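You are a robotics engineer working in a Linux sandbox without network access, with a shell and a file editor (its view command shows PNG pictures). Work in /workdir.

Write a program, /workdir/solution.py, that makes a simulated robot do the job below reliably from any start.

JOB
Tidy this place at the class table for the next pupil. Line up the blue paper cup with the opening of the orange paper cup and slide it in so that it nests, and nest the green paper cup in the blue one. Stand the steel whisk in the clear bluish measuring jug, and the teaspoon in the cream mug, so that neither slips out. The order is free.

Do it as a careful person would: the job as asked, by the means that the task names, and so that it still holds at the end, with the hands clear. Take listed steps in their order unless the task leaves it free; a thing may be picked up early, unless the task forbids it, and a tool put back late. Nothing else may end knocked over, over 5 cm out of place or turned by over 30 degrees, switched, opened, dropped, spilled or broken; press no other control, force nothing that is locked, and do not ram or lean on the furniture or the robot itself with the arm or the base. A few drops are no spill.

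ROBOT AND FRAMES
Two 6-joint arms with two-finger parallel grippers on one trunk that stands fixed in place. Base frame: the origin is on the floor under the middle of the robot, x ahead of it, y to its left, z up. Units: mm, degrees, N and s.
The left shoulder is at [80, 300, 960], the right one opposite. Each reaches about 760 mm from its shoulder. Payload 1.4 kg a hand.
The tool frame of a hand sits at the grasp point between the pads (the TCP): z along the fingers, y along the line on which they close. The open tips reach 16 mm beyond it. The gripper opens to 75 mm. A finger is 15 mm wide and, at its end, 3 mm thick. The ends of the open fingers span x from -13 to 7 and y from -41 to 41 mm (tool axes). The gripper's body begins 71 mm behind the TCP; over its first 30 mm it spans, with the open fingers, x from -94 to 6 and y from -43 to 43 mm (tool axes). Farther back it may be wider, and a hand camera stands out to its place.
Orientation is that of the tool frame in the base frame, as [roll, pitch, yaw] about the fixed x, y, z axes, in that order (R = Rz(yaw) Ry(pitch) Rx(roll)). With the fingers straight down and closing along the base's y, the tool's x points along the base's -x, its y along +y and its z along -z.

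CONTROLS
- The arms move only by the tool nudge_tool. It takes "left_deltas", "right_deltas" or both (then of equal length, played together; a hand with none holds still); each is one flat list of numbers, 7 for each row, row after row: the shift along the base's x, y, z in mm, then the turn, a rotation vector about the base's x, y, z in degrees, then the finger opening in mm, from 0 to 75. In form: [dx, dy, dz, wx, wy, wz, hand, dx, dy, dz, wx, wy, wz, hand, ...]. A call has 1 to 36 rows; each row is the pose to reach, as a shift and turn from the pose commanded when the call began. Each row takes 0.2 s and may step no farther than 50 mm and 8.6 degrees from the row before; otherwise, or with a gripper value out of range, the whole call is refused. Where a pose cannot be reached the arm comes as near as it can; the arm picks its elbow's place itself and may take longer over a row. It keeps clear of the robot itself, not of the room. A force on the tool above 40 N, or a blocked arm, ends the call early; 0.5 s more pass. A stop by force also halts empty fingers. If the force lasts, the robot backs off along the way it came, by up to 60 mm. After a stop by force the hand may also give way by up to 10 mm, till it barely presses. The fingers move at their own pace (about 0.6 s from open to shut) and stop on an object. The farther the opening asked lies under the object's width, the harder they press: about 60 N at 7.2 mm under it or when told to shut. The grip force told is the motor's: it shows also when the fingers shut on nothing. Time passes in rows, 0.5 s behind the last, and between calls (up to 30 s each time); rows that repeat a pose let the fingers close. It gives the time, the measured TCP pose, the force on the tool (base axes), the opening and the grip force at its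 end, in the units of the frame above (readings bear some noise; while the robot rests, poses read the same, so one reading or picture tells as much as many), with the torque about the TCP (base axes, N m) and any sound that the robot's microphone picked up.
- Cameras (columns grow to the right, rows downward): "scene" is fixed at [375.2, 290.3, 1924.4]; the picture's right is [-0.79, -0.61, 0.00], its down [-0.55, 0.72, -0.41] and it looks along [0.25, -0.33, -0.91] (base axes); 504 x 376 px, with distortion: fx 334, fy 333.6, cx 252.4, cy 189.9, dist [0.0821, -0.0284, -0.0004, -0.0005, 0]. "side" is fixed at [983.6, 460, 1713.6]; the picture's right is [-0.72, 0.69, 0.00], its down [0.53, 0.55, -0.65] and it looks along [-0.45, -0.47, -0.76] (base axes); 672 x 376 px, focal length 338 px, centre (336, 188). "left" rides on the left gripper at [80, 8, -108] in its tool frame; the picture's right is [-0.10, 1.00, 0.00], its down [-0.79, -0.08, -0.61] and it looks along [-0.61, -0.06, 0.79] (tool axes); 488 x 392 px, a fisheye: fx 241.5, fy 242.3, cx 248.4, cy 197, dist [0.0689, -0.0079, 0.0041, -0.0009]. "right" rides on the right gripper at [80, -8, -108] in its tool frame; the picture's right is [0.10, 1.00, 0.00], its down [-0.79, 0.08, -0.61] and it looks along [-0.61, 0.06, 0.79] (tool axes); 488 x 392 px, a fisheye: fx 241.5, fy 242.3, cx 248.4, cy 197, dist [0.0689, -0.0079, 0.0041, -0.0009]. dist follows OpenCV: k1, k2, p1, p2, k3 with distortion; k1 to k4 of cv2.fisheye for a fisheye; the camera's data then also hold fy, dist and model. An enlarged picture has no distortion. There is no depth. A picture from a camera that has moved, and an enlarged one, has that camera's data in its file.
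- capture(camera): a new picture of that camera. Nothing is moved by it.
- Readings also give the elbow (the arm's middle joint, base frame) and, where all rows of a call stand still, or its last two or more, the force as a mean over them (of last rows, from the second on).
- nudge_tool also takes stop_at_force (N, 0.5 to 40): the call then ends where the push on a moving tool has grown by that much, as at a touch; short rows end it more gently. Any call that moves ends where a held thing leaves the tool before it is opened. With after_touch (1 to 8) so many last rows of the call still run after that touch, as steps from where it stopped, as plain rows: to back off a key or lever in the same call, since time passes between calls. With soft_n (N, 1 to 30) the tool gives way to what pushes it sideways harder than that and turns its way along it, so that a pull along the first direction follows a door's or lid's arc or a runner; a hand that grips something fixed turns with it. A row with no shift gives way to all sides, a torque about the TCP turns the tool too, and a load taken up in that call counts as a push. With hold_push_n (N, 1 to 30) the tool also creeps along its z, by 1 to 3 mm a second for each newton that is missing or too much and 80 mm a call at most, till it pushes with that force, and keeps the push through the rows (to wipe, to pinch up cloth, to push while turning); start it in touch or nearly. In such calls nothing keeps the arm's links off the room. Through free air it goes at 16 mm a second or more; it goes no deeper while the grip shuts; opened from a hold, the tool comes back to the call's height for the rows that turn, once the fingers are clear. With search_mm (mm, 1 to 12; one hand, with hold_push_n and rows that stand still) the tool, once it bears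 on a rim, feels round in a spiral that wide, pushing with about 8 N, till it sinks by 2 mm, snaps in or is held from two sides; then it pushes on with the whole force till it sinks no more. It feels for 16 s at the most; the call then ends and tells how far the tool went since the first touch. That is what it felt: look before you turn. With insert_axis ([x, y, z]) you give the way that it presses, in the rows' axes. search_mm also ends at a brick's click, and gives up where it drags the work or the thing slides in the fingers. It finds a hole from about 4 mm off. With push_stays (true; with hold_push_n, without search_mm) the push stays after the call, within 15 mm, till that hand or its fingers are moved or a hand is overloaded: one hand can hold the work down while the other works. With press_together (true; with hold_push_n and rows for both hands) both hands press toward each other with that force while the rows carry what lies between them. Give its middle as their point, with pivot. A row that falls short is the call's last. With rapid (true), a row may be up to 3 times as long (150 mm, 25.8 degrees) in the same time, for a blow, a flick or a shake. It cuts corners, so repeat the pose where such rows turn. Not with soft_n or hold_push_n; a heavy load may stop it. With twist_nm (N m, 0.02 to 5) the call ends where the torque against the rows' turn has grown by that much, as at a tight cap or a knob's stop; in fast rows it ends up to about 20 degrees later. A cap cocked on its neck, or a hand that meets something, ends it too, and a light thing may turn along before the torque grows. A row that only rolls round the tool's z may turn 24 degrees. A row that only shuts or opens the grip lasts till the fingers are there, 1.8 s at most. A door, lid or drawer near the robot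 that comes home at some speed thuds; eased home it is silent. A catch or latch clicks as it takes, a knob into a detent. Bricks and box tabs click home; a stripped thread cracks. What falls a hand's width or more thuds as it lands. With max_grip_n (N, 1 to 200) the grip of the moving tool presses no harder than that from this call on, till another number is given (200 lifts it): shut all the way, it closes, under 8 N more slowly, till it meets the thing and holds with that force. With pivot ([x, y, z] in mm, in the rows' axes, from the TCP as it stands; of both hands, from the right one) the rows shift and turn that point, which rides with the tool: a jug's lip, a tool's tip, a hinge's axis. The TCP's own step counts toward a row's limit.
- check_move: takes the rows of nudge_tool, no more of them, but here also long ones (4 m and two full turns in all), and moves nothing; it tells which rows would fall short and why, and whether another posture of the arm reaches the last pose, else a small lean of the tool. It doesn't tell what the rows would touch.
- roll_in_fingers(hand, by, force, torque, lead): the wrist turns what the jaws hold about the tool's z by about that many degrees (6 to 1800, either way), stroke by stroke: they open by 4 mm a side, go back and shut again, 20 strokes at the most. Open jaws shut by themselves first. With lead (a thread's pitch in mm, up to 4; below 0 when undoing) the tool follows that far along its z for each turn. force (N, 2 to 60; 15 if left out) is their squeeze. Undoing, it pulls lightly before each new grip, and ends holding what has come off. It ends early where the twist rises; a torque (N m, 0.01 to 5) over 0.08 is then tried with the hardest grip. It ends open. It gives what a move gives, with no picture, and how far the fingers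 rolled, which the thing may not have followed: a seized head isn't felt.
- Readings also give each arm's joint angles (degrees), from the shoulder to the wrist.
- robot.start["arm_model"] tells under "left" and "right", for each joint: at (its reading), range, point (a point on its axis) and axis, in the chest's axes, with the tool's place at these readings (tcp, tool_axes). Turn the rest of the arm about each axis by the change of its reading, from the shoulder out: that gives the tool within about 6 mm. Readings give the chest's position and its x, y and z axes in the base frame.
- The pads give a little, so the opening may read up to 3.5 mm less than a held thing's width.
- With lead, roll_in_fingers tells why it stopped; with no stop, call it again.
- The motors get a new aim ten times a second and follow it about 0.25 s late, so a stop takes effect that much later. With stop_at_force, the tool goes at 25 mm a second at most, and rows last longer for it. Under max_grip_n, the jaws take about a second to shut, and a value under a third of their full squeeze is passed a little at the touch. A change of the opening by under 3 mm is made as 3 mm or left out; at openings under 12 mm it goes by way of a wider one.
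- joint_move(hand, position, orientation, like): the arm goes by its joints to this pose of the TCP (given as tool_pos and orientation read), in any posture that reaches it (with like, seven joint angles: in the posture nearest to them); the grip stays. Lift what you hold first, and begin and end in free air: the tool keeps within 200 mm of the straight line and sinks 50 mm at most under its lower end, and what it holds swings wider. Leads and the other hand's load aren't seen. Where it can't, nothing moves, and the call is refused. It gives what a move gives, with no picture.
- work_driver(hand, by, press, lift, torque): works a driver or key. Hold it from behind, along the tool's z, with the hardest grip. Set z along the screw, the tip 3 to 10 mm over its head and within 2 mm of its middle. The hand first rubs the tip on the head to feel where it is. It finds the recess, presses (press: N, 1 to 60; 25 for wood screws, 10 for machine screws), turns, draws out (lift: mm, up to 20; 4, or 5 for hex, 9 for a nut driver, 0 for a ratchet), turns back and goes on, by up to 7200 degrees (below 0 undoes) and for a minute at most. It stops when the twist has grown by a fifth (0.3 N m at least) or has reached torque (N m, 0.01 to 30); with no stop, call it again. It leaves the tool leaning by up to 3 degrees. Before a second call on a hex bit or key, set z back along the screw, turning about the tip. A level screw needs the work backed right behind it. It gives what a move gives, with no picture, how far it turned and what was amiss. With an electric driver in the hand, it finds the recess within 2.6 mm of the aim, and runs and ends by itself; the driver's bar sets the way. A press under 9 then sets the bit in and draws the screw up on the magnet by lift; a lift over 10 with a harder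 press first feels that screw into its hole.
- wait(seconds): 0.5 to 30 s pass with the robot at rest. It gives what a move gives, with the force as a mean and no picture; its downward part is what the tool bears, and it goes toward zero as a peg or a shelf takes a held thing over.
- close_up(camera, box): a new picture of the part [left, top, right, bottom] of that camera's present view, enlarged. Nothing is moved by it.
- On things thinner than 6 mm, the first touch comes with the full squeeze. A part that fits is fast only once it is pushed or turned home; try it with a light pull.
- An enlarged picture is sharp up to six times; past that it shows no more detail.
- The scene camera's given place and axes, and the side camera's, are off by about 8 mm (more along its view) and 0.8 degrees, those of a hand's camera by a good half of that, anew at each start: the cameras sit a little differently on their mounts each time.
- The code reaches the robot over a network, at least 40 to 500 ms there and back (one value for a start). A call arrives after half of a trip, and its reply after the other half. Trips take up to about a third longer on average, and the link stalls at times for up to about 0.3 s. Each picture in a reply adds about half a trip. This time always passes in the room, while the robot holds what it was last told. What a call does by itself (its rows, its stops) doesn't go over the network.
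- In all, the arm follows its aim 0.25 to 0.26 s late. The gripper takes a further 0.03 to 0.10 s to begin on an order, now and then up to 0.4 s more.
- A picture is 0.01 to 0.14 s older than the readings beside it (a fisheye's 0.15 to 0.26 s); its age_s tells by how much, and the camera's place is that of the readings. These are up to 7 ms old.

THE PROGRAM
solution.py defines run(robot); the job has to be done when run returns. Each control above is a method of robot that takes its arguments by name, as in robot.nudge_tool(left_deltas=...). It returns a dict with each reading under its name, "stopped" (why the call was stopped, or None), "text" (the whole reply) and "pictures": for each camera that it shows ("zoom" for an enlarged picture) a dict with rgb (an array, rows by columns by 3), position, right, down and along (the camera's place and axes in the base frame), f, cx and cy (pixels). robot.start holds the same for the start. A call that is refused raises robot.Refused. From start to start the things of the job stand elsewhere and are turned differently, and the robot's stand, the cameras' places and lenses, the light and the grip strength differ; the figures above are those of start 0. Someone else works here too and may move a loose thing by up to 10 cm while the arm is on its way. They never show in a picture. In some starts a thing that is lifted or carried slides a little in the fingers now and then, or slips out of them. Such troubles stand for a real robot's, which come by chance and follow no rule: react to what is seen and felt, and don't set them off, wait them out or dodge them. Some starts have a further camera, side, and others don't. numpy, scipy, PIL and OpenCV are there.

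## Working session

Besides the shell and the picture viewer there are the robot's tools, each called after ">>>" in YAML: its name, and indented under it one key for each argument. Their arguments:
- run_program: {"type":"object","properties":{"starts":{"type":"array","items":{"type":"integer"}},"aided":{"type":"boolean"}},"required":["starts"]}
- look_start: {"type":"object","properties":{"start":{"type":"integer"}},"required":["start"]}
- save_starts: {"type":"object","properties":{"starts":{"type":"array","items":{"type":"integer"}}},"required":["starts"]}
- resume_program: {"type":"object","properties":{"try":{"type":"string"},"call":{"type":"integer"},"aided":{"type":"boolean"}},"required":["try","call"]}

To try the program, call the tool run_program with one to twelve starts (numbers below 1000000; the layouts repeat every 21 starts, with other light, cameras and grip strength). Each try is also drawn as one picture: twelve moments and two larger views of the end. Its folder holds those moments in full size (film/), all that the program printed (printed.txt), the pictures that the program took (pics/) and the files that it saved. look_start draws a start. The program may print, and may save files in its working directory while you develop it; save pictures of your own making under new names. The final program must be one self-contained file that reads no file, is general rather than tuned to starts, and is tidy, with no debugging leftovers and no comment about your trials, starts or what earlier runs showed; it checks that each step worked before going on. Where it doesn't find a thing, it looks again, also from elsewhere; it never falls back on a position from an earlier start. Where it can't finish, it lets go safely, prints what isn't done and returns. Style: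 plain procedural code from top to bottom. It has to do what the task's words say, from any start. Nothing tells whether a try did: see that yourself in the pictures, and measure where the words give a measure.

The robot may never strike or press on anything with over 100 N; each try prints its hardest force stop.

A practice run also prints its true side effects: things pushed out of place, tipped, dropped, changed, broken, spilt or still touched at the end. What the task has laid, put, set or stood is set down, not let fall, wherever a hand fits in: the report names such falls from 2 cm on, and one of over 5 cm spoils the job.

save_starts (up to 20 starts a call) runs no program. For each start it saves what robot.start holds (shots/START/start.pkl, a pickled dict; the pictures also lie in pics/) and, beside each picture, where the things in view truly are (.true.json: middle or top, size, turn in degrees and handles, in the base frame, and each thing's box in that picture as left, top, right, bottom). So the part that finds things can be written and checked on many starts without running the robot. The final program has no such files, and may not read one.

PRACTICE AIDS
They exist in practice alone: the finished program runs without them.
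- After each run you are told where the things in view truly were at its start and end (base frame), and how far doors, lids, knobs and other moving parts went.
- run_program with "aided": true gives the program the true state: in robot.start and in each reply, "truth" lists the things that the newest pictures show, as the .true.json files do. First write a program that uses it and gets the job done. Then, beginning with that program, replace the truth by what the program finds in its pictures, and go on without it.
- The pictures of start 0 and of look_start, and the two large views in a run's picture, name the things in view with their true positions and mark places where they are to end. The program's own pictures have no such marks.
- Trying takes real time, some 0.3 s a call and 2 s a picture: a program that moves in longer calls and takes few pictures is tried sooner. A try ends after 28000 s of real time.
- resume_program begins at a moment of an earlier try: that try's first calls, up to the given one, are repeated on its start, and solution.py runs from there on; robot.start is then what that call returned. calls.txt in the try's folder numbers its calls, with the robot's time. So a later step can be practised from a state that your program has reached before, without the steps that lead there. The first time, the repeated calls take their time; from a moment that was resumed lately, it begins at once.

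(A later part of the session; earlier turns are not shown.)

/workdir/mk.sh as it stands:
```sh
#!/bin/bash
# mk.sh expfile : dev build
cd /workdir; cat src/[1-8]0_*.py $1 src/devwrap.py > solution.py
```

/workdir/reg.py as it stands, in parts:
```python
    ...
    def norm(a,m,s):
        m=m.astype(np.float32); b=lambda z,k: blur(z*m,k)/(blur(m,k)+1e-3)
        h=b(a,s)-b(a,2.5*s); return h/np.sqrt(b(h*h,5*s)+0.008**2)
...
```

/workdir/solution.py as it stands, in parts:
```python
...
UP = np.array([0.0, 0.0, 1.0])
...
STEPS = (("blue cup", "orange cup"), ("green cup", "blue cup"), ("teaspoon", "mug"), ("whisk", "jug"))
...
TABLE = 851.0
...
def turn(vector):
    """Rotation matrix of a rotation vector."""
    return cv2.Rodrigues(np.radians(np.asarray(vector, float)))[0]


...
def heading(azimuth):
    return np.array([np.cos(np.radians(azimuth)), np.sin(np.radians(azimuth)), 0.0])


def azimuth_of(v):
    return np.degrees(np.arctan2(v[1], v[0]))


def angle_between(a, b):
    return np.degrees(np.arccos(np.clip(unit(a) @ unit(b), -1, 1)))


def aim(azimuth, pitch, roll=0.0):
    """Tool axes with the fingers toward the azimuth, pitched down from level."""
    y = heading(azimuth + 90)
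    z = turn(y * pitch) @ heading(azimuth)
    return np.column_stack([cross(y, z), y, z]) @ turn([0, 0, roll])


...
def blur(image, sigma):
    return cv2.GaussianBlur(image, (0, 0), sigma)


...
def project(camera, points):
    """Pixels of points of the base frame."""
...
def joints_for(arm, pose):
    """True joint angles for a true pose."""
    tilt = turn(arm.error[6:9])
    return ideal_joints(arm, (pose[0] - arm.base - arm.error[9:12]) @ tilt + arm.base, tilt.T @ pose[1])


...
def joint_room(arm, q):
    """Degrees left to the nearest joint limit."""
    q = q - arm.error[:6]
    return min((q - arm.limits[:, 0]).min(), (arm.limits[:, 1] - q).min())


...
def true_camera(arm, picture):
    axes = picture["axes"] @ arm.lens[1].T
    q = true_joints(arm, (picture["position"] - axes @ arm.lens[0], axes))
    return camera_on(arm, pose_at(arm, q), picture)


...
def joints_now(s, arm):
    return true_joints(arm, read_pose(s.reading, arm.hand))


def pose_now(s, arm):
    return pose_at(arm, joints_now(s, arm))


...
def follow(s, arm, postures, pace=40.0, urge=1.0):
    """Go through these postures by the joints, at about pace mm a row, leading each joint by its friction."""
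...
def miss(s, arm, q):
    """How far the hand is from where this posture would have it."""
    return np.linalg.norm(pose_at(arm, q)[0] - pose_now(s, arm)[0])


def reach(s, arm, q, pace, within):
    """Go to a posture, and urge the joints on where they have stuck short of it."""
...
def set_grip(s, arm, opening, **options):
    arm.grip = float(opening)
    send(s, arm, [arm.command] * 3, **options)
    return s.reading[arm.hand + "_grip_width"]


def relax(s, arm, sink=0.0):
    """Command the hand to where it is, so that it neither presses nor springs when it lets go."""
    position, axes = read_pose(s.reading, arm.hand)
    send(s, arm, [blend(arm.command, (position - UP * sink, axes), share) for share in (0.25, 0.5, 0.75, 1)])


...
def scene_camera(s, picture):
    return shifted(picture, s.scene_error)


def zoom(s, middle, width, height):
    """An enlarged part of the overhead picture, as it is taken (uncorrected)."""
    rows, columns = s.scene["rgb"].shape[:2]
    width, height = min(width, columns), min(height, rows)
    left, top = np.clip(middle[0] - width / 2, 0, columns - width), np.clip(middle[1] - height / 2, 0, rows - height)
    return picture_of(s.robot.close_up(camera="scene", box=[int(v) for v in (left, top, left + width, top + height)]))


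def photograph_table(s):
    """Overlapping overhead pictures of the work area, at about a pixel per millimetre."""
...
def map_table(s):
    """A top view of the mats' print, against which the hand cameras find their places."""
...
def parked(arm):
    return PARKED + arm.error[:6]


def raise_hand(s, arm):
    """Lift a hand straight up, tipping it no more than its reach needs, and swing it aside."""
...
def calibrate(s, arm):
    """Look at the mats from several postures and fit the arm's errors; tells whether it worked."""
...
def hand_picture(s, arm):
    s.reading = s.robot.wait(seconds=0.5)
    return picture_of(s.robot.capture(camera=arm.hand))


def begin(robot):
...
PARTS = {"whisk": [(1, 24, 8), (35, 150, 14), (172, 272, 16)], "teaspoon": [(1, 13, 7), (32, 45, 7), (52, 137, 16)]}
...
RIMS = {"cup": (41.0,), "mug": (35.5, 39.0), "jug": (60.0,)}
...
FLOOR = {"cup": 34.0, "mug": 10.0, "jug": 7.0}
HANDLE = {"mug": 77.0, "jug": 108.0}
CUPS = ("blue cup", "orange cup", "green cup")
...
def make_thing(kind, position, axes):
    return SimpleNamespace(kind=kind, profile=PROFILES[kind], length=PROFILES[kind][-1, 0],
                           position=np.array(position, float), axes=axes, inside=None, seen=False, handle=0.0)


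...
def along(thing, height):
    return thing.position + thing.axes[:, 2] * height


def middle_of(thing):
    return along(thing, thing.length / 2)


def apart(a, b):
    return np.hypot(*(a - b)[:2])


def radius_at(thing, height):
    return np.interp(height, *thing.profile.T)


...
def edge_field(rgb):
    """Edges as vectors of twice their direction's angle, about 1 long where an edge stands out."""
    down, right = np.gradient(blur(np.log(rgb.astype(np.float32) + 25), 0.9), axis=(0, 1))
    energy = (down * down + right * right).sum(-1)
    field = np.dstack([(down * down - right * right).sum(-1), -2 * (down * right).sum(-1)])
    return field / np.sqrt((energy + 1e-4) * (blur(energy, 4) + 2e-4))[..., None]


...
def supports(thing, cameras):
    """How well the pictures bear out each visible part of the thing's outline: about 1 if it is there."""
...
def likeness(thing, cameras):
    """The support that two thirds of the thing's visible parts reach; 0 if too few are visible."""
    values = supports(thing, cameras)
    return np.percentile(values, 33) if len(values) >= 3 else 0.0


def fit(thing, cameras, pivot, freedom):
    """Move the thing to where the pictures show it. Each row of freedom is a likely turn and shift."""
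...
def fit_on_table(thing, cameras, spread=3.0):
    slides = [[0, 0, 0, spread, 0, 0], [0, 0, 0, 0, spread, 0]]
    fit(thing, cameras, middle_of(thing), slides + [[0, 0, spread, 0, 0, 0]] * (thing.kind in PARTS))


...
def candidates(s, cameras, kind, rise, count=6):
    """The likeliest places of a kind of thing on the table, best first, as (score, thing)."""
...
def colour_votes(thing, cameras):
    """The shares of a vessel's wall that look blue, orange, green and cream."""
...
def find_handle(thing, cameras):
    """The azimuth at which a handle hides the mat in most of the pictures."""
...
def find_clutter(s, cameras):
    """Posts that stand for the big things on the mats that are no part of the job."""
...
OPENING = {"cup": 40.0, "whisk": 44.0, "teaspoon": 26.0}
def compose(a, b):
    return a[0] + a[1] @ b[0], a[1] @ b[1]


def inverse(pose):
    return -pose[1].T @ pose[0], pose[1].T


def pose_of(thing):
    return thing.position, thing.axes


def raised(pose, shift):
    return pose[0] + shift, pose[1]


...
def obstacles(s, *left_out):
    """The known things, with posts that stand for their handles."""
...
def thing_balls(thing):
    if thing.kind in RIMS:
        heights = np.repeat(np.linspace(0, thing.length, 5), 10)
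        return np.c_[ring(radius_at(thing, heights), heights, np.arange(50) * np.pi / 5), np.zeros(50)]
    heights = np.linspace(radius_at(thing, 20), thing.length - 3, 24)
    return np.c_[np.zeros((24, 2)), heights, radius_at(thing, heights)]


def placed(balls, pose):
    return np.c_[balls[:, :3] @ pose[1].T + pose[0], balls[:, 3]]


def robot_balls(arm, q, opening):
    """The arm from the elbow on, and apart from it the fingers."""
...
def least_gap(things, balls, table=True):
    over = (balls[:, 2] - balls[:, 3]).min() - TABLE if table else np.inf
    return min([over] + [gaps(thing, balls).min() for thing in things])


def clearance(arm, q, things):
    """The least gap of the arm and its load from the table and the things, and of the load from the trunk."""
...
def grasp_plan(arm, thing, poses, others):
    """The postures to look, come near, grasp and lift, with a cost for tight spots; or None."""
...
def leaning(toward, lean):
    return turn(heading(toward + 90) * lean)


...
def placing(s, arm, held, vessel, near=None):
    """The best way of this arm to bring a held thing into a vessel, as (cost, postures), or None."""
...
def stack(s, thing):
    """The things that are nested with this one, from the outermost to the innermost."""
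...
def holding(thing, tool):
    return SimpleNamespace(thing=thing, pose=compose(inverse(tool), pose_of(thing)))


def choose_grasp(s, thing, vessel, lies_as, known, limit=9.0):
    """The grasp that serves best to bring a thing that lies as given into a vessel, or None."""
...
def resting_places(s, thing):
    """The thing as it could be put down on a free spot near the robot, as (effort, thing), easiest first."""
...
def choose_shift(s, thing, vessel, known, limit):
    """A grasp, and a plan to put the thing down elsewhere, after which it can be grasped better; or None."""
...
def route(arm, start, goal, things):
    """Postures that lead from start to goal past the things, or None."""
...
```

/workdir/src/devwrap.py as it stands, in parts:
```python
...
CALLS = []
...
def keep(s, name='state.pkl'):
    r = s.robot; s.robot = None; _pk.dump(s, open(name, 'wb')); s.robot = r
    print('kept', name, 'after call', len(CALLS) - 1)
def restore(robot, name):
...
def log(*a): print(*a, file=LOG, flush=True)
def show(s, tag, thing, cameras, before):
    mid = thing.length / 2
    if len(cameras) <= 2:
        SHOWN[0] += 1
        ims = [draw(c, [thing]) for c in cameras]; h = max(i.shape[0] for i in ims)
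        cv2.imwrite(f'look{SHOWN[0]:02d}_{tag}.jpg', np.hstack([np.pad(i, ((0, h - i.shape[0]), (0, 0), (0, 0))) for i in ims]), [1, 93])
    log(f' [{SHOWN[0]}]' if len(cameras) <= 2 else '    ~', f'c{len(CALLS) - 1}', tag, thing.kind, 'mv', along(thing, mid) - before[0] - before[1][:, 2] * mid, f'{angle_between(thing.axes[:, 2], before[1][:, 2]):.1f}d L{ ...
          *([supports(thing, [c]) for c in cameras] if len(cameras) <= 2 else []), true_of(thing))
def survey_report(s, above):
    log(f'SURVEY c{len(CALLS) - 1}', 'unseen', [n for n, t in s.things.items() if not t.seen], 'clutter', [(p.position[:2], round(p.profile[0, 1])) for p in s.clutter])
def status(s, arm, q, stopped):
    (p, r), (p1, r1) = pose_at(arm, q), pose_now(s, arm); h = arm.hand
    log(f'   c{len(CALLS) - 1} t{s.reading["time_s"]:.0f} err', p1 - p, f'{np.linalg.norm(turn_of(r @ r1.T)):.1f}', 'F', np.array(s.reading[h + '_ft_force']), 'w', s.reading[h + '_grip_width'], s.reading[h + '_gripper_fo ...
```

View /workdir/v/a.jpg

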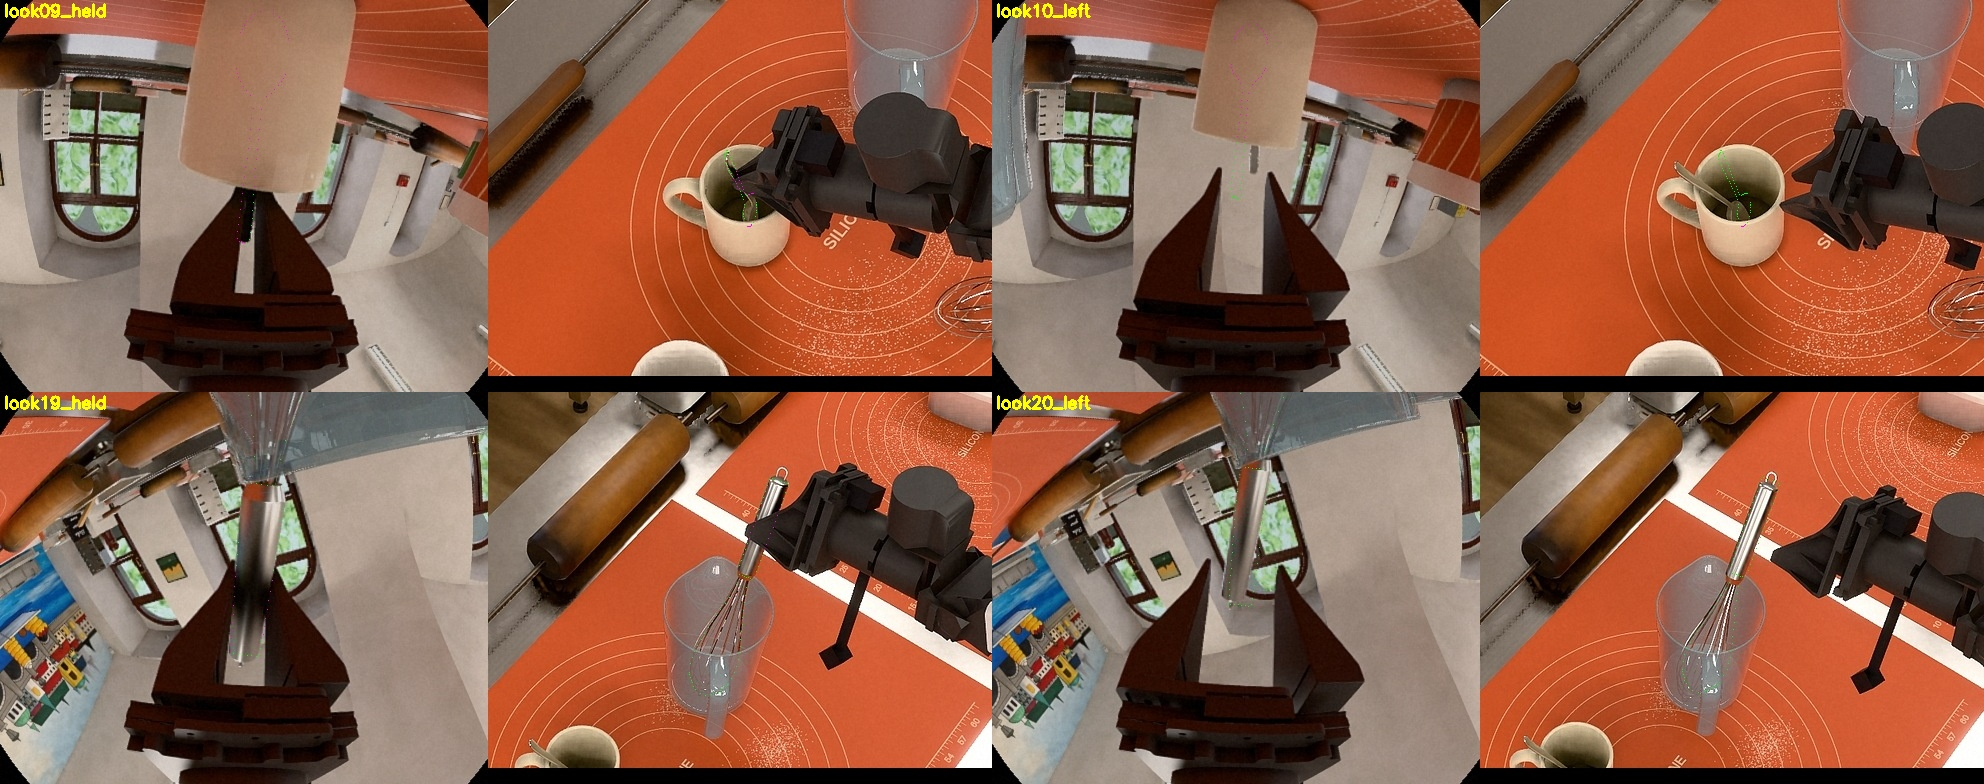

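View /workdir/runs/016_start0/film.png

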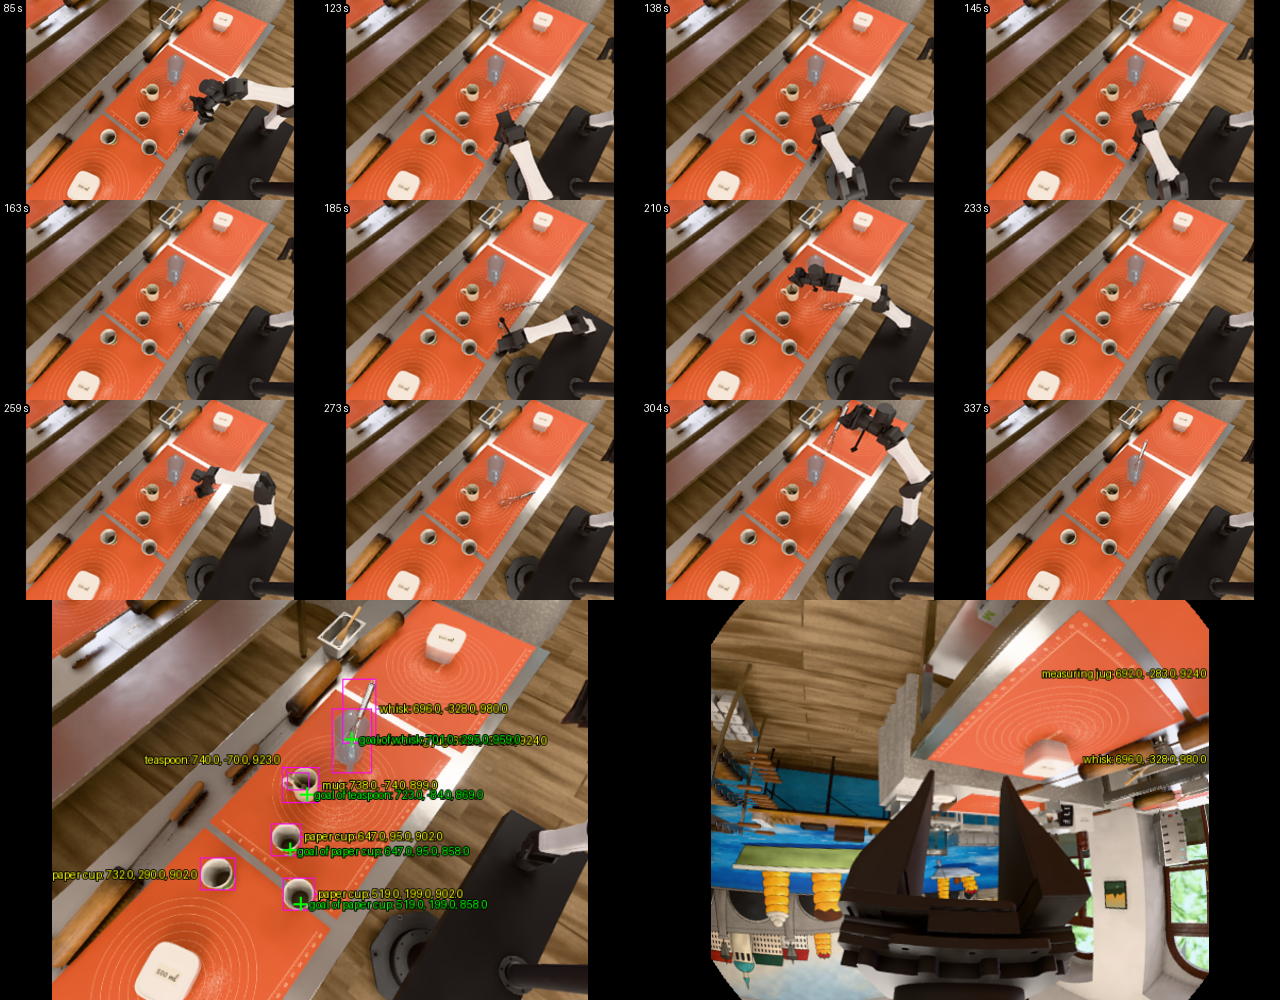

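```bash
cd /workdir && cat > src/60_tasks.py <<'E'


# ---------------------------------------------------------------- looking

# The likeness above which a thing counts as seen.
SURE = 0.62


def prepared(s, camera):
    """The picture with its edges, and with what may hide things in it."""
    robot = [balls for hand, arm in s.arms.items()
             for balls in robot_balls(arm, joints_now(s, arm), s.reading[hand + "_grip_width"])]
    return dict(camera, edges=edge_field(camera["rgb"]), robot=np.vstack(robot), things=s.things)


def look(s, arm, *things):
    """The hand camera's picture, and a close overhead one of these things."""
    own = true_camera(arm, hand_picture(s, arm))
    scene = scene_camera(s, s.scene)
    pixels = project(scene, [along(thing, height) for thing in things for height in (0, thing.length)])
    low, high = pixels.min(0), pixels.max(0)
    size = np.array([4, 3]) * max(((high - low + 50) / [4, 3]).max(), scene["f"] / 10)
    return [prepared(s, own), prepared(s, scene_camera(s, zoom(s, (low + high) / 2, *size)))]


def topmost(group):
    return [thing for thing in group if thing.kind == group[0].kind][-1]


def located(s, thing, cameras):
    """Correct the place of a thing, with all that is nested with it; tells whether the pictures show it there."""
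    group = stack(s, thing)
    top = topmost(group)
    before = pose_of(top)
    fit_on_table(top, cameras)
    for other in group:
        other.position = other.position + (top.position - before[0]) * (other is not top)
    show(s, 'located', top, cameras, before) #DBG
    return likeness(top, cameras) > SURE


def resting_poses(thing, vessel):
    """How a thing may stand in a vessel once it is let go."""
    floor = along(vessel, FLOOR[vessel.kind])
    if thing.kind == "cup":
        return [(floor, vessel.axes)]
    depth, rim = vessel.length - FLOOR[vessel.kind], RIMS[vessel.kind][0] - radius_at(thing, vessel.length)
    return [(floor - heading(toward) * aside * rim, leaning(toward, np.degrees(np.arctan2((1 + aside) * rim, depth))))
            for toward, aside in product(range(0, 360, 5), (0.2, 0.5, 0.8))]


def seen_inside(thing, vessel, cameras):
    """Whether the pictures show the thing standing in the vessel; if so, it is noted there."""
    last, scores, soft = pose_of(thing), [], [dict(camera, edges=blur(camera["edges"], 1.5)) for camera in cameras]
    for pose in resting_poses(thing, vessel):
        for spin in (0, 60, 120) if thing.kind == "teaspoon" else [0]:
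            thing.position, thing.axes = pose[0], pose[1] @ turn(UP * spin)
            scores.append((supports(thing, soft).sum(), pose_of(thing)))
    thing.position, thing.axes = expected = max(scores, key=lambda score: score[0])[1]
    fit(thing, cameras, middle_of(thing), np.diag([2.5, 2.5, 0, 3, 3, 3]))
    show(s, 'inside', thing, cameras, expected) #DBG
    thing.seen = (likeness(thing, cameras) > SURE and np.linalg.norm(thing.position - expected[0]) < 16
                  and angle_between(thing.axes[:, 2], expected[1][:, 2]) < 12)
    thing.inside = vessel if thing.seen else None
    if not thing.seen:
        thing.position, thing.axes = last
    return thing.seen


def find(s, thing, cameras):
    """Search the table for a thing, with all that is in it; tells whether it was found."""
    group = stack(s, thing)
    top, last = topmost(group), [pose_of(member) for member in group]
    pictures = cameras + [true_camera(arm, picture) for arm, picture in s.glimpses]
    colour = next((i for i, name in enumerate(CUPS) if s.things[name] is top), None)
    start, options = top.position, []
    for score, guess in candidates(s, cameras, top.kind, FLOOR["cup"] * (len(group) - 1) * (top.kind == "cup")):
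        if not any(other.seen and apart(middle_of(other), middle_of(guess)) < 45 for other in s.things.values()):
            if colour is not None:
                votes = colour_votes(guess, pictures)
                score += votes[colour] - np.delete(votes, colour).max()
            options.append((score + 0.3 * (apart(guess.position, start) < 130), guess))
    for _, guess in sorted(options, key=lambda option: -option[0])[:3]:
        for member, (position, _) in zip(group, last):
            member.position, member.seen = position + guess.position - start, True
        top.axes = guess.axes
        if located(s, thing, cameras):
            if thing.kind in HANDLE:
                thing.handle = find_handle(thing, pictures)
            return True
    for member, pose in zip(group, last):
        (member.position, member.axes), member.seen = pose, False
    return False


def survey(s):
    """Look over the table from above, and find anew whatever is no longer where it was."""
    s.tiles = photograph_table(s)
    above = [prepared(s, scene_camera(s, tile)) for tile in s.tiles]
    loose = [thing for thing in s.things.values()
             if not thing.inside and not any(arm.held and arm.held.thing is thing for arm in s.arms.values())]
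    for thing in loose:
        if thing.seen and not located(s, thing, above):
            for member in stack(s, thing):
                member.seen = False
    for thing in loose:
        if not thing.seen:
            find(s, thing, above)
    for thing in s.things.values():
        if thing.kind in PARTS and thing.inside and not seen_inside(thing, thing.inside, above):
            find(s, thing, above)
    s.clutter = find_clutter(s, above)
    survey_report(s, above) #DBG


def viewpoint(s, arm, point, things):
    """A clear posture from which the hand camera sees the point from above and aside, or None."""
    toward = azimuth_of(point - arm.base)
    for rise, back in product((40, 90, 140, 200), (150, 200, 100)):
        q = joints_for(arm, (point + UP * rise - heading(toward) * back, aim(toward, 45 + rise / 8)))
        if joint_room(arm, q) > 5 and clearance(arm, q, things) > 30:
            return q
    return None


def look_elsewhere(s, thing, vessel):
    """Search for a thing with the hand cameras: in its vessel first, then on the table."""
    points = [along(vessel, vessel.length)] * (vessel is not None and vessel.seen)
    points += [np.array([s.table.front + ahead, y, TABLE + 130]) for y, ahead in product((250, 0, -250), (130, 330))]
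    for point in points:
        arm = s.arms["left" if point[1] > -30 else "right"]
        q = viewpoint(s, arm, point, obstacles(s))
        for other in s.arms.values():
            if other is not arm:
                park(s, other)
        if q is not None and travel(s, arm, q):
            cameras = look(s, arm, vessel if vessel and vessel.seen else thing)
            if (vessel and vessel.seen and seen_inside(thing, vessel, cameras)) or find(s, thing, cameras[:1]):
                break
    for arm in s.arms.values():
        park(s, arm)


# ---------------------------------------------------------------- handling

GRIP_FORCE = {"cup": 15, "whisk": 45, "teaspoon": 35}
# How far below the table the soft arm is sent, so that the fingertips surely rest on it.
PRESS = 9.0


def travel(s, arm, goal):
    """Go to a posture past all things; tells whether the arm got there."""
    path = route(arm, joints_now(s, arm), goal, obstacles(s, arm.held and arm.held.thing))
    if path is None: log('  NO ROUTE') #DBG
    return path is not None and not any(follow(s, arm, [q], 28 if arm.held else 40) for q in path)


def move_to(s, arm, pose, pace):
    return follow(s, arm, [joints_for(arm, pose)], pace)


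def park(s, arm):
    if miss(s, arm, parked(arm)) > 40 and not travel(s, arm, parked(arm)):
        raise_hand(s, arm)


def still_holding(s, arm):
    """Whether the load is still between the fingers; if not, it has to be searched for."""
    if arm.held and s.reading[arm.hand + "_grip_width"] < 0.8:
        log("  LOST load", len(CALLS) - 1, s.reading["stopped"]) #DBG
        thing = arm.held.thing
        thing.position, thing.axes = compose(pose_now(s, arm), arm.held.pose)
        thing.seen, arm.held = False, None
    return arm.held is not None


def look_at_load(s, arm, *others):
    """Measure how the load sits in the fingers; gives the pictures."""
    thing, tool = arm.held.thing, pose_now(s, arm)
    thing.position, thing.axes = expected = compose(tool, arm.held.pose)
    cameras = look(s, arm, thing, *others)
    x, y, z = tool[1].T
    still, fits = np.zeros(3), []
    freedom = np.array([np.r_[y * 6, still], np.r_[x * 2, still], np.r_[z * 2, still],
                        np.r_[still, x * 3], np.r_[still, y * 1.5], np.r_[still, z * 3]])
    for swing, slide in [(0, 0)] + list(product((-30, -15, 0, 15, 30), (-12, 0, 12))):
        start = compose((tool[0] + z * 10 + x * slide, turn(y * swing)), raised(expected, -tool[0] - z * 10))
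        thing.position, thing.axes = start
        fit(thing, cameras, tool[0] + z * 10, freedom)
        fits.append((likeness(thing, cameras) - abs(swing) / 150 - abs(slide) / 100, pose_of(thing)))
        if fits[0][0] > SURE + 0.1 or fits[0][0] == 0:
            break
    thing.position, thing.axes = max(fits, key=lambda found: found[0])[1]
    show(s, 'held' + 'X' * (len(fits) > 1), thing, cameras, expected) #DBG
    arm.held = holding(thing, tool)
    return cameras


def pick(s, thing, plan):
    """Approach, look, grasp and lift; tells whether the thing is in the hand."""
    arm = plan.arm
    arm.grip = OPENING[thing.kind]
    if not travel(s, arm, plan.postures[0]):
        return False
    for stage in (1, 2):
        before = pose_of(thing)
        if located(s, thing, look(s, arm, thing)):
            plan.poses = [compose(compose(pose_of(thing), inverse(before)), pose) for pose in plan.poses]
            stopped = reach(s, arm, joints_for(arm, plan.poses[stage]), 12, 3)
            status(s, arm, joints_for(arm, plan.poses[stage]), stopped) #DBG
            if not stopped:
                continue
        move_to(s, arm, plan.poses[0], 12)
        return False
    if thing.kind == "teaspoon":
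        move_to(s, arm, raised(plan.poses[-1], -UP * PRESS), 5)
        status(s, arm, joints_for(arm, plan.poses[2]), 'pressed') #DBG
        relax(s, arm, 2)
    set_grip(s, arm, 0, max_grip_n=GRIP_FORCE[thing.kind])
    status(s, arm, joints_for(arm, plan.poses[2]), 'closed') #DBG
    arm.held, plan.origin = holding(thing, pose_now(s, arm)), pose_of(thing)
    move_to(s, arm, raised(plan.poses[-1], UP * 28), 8)
    if still_holding(s, arm):
        look_at_load(s, arm)
    return still_holding(s, arm)


def let_go(s, arm, away):
    """Open the fingers where the hand is, and draw it back by this shift."""
    relax(s, arm)
    set_grip(s, arm, s.reading[arm.hand + "_grip_width"] + 20)
    arm.held.thing.seen, arm.held = False, None
    pose = pose_now(s, arm)
    follow(s, arm, [joints_for(arm, raised(pose, away * share)) for share in (0.5, 1)], 10)


def put_down(s, plan):
    """Set the load on the table, with the hand at the grasp pose of this plan."""
    arm, thing = plan.arm, plan.arm.held.thing
    if travel(s, arm, plan.postures[-1]) and still_holding(s, arm):
        move_to(s, arm, raised(plan.poses[-1], -UP * 2), 8)
        status(s, arm, plan.postures[2], 'down') #DBG
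        thing.position, thing.axes = compose(plan.poses[-1], arm.held.pose)
        let_go(s, arm, (plan.poses[1][0] - plan.poses[2][0]) * 1.5)


def put_back(s, plan):
    """Set the load down where it was taken with this plan, or else on another free spot."""
    arm, thing = plan.arm, plan.arm.held.thing
    others = obstacles(s, thing)
    for there in [make_thing(thing.kind, *plan.origin)] + [there for _, there in resting_places(s, thing)]:
        if still_holding(s, arm) and least_gap(others, placed(thing_balls(there), pose_of(there)), table=False) > 10:
            taken = compose(plan.poses[-1], arm.held.pose) if thing.kind == "cup" else plan.origin
            change = compose(pose_of(there), inverse(taken))
            down = grasp_plan(arm, there, [compose(change, pose) for pose in plan.poses], others)
            if down:
                put_down(s, down)


def put_in(s, arm, vessel):
    """Carry the load over the vessel, line the two up, lower it in and let go; tells whether it was let go."""
    thing, near = arm.held.thing, None
    for _ in range(2):
        way = placing(s, arm, arm.held, vessel, near)
        if not way: log('  NO WAY') #DBG
        if not (way and travel(s, arm, way[1][0]) and still_holding(s, arm)):
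            return False
        if near is None and not located(s, vessel, look_at_load(s, arm, vessel)):
            return False
        near, postures = joints_now(s, arm), way[1]
    stopped = reach(s, arm, postures[0], 10, 4) or follow(s, arm, postures[1:], 10)
    status(s, arm, postures[-1], stopped) #DBG
    if stopped or not still_holding(s, arm) or not lowered_in(s, arm, vessel):
        follow(s, arm, postures[-2::-1], 10)
        return False
    let_go(s, arm, UP * 35 if thing.kind == "cup" else -pose_now(s, arm)[1][:, 2] * 55)
    seen_inside(thing, vessel, look(s, arm, thing, vessel))
    return True


def lowered_in(s, arm, vessel):
    """Whether the pictures show the load's lower end well down inside the vessel."""
    cameras = look_at_load(s, arm, vessel)
    if not located(s, vessel, cameras) and len(supports(vessel, cameras)) >= 3:
        return False
    x, y, z = (arm.held.thing.position - vessel.position) @ vessel.axes
    log('   lowered', np.array([x, y, z])) #DBG
    return np.hypot(x, y) < radius_at(vessel, 0) - 5 and z < FLOOR[vessel.kind] + 35


def step_aside(s, arm):
    """Swing the load outward over the table, so that the overhead camera sees the things."""
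    things = obstacles(s, arm.held.thing)
    for swing in (35, 45, 55, 25):
        goal = joints_now(s, arm) - [swing, 0, 0, 0, 0, 0]
        if still_holding(s, arm) and clearance(arm, goal, things) > 30 and travel(s, arm, goal):
            return


def attempt(s, thing, vessel):
    """One try at a step: put the thing in its vessel, or lay it out better for that; tells if there was a way."""
    known, shift = {}, None
    plan = choose_grasp(s, thing, vessel, thing, known)
    if not plan or plan.cost > 3 and thing.kind != "cup":
        shift = choose_shift(s, thing, vessel, known, plan.cost - 0.5 if plan else 15)
    log("PLAN", thing.kind, plan and f'{plan.cost:.1f} {plan.arm.hand}', shift and (f'{shift[0].cost:.1f} {shift[0].arm.hand}', shift[1].poses[-1][0])) #DBG
    plan = shift[0] if shift else plan
    if not plan:
        return False
    arm = plan.arm
    if pick(s, thing, plan):
        if shift:
            put_down(s, shift[1])
        elif not put_in(s, arm, vessel) and still_holding(s, arm):
            step_aside(s, arm)
            survey(s)
            if vessel.seen and still_holding(s, arm):
                put_in(s, arm, vessel)
    if still_holding(s, arm):
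        put_back(s, plan)
    if still_holding(s, arm):
        let_go(s, arm, UP * 35)
    park(s, arm)
    return True
E
cat > src/90_run.py <<'E'


# ---------------------------------------------------------------- the job

TRIES = 7


def prepare(s):
    """Calibrate the cameras and the arms against each other."""
    for arm in s.arms.values():
        raise_hand(s, arm)
    s.tiles = photograph_table(s)
    map_table(s)
    for arm in s.arms.values():
        if not calibrate(s, arm):
            calibrate(s, arm)
    map_table(s)
    keep(s, 'state2.pkl') #DBG


def open_steps(s):
    return [(name, target) for name, target in STEPS if s.things[name].inside is not s.things[target]]


def work(s):
    """Survey the table and try the next step, until all are seen to be done or their tries are used up."""
    tries = dict.fromkeys(STEPS, TRIES)
    while True:
        survey(s)
        steps = open_steps(s)
        ready = [step for step in steps if tries[step] > 0 and step[1] not in dict(steps)]
        if not ready:
            return
        step = max(ready, key=lambda step: min(tries[step], 4))
        thing, vessel = (s.things[name] for name in step)
        tries[step] -= 1
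        if not vessel.seen:
            look_elsewhere(s, stack(s, vessel)[0], None)
        if not thing.seen:
            look_elsewhere(s, thing, vessel)
        if not thing.inside and not (thing.seen and vessel.seen and attempt(s, thing, vessel)):
            tries[step] -= 2
        log('ROUND', step, tries[step], 'c', len(CALLS) - 1) #DBG


def run(robot):
    s = begin(robot)
    prepare(s)
    work(s)
    for name, target in open_steps(s):
        print(f"Not done: the {name} is not seen in the {target}.")
    if not open_steps(s):
        print("Done: the cups are nested, the teaspoon stands in the mug and the whisk in the jug.")
E
sed -i 's/^def seen_inside(thing, vessel, cameras)/def seen_inside(s, thing, vessel, cameras)/; s/seen_inside(thing, /seen_inside(s, thing, /' src/60_tasks.py
sed -i "s/print('kept', name/log('kept', name/" src/devwrap.py
./mk.sh src/90_run.py; python3 -m pyflakes solution.py 2>/dev/null | head; python3 -c "
import ast;ast.parse(open('/workdir/solution.py').read())"
```

```text
(no output)
```

>>> run_program:
  starts: [1,5]
  aided: true

```text
start 1: the program ran to its end; ended at 535 s after 407 calls; force stops 0; side effects: none; picture: runs/017_start1/film.png
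truly, at the start (base frame, mm): paper cup middle [549.0, 99.0, 902.0], turned -180.0 degrees; paper cup middle [652.0, 0.0, 902.0], turned 175.0 degrees; paper cup middle [700.0, 150.0, 902.0], turned 180.0 degrees; whisk middle [550.0, -270.0, 877.0], turned -89.0 degrees; measuring jug middle [705.0, -301.0, 924.0], turned -179.0 degrees; teaspoon middle [551.0, -81.0, 858.0], turned -180.0 degrees; mug middle [702.0, -130.0, 899.0], turned 180.0 degrees; baking mat middle [705.0, -255.0, 851.0], its own corners [[455.0, 85.0, 851.0], [455.0, -595.0, 851.0], [955.0, -595.0, 851.0], [955.0, 85.0, 851.0]], 100% lying open; baking mat middle [700.0, 453.0, 851.0], its own corners [[450.0, 798.0, 851.0], [450.0, 108.0, 851.0], [950.0, 108.0, 851.0], [950.0, 798.0, 851.0]], 100% lying open; lidded tub middle [710.0, 440.0, 884.0], turned -164.0 degrees; lidded tub lid middle [710.0, 440.0, 916.0], turned -164.0 degrees; sealed glove box middle [520.0, -430.0, 512.0], turned -85.0 degrees
truly, at the end (base frame, mm): paper cup middle [603.0, 10.0, 936.0], turned 166.0 degrees; paper cup middle [603.0, 10.0, 902.0], turned 175.0 degrees; paper cup middle [603.0, 10.0, 973.0], turned -179.0 degrees; whisk middle [550.0, -270.0, 877.0], turned -89.0 degrees; measuring jug middle [705.0, -301.0, 924.0], turned -179.0 degrees; teaspoon middle [735.0, -118.0, 921.0], turned -143.0 degrees; mug middle [702.0, -130.0, 899.0], turned 180.0 degrees
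Not done: the teaspoon is not seen in the mug.
Not done: the whisk is not seen in the jug.

start 5: the program ran to its end; ended at 1032 s after 608 calls; force stops 0; side effects: none; picture: runs/017_start5/film.png
truly, at the start (base frame, mm): paper cup middle [446.0, -2.0, 902.0], turned 2.0 degrees; paper cup middle [568.0, 43.0, 902.0], turned 47.0 degrees; paper cup middle [609.0, 193.0, 902.0], turned 167.0 degrees; whisk middle [361.0, -291.0, 877.0], turned -71.0 degrees; measuring jug middle [730.0, -321.0, 924.0], turned 51.0 degrees; teaspoon middle [362.0, -102.0, 858.0], turned 174.0 degrees; mug middle [737.0, -127.0, 899.0], turned -141.0 degrees; lidded tub middle [610.0, 440.0, 884.0], turned -164.0 degrees; lidded tub lid middle [610.0, 440.0, 916.0], turned -164.0 degrees; baking mat middle [600.0, 453.0, 851.0], its own corners [[350.0, 798.0, 851.0], [350.0, 108.0, 851.0], [850.0, 108.0, 851.0], [850.0, 798.0, 851.0]], 100% lying open; baking mat middle [605.0, -255.0, 851.0], its own corners [[355.0, 85.0, 851.0], [355.0, -595.0, 851.0], [855.0, -595.0, 851.0], [855.0, 85.0, 851.0]], 100% lying open; sealed glove box middle [420.0, -430.0, 512.0], turned -85.0 degrees
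truly, at the end (base frame, mm): paper cup middle [569.0, 46.0, 937.0], turned -51.0 degrees; paper cup middle [569.0, 46.0, 901.0], turned 45.0 degrees; paper cup middle [569.0, 46.0, 972.0], turned 139.0 degrees; whisk middle [687.0, -310.0, 974.0], turned -34.0 degrees; measuring jug middle [730.0, -321.0, 924.0], turned 51.0 degrees; teaspoon middle [770.0, -127.0, 924.0], turned 146.0 degrees; mug middle [737.0, -127.0, 899.0], turned -142.0 degrees
Not done: the whisk is not seen in the jug.
```

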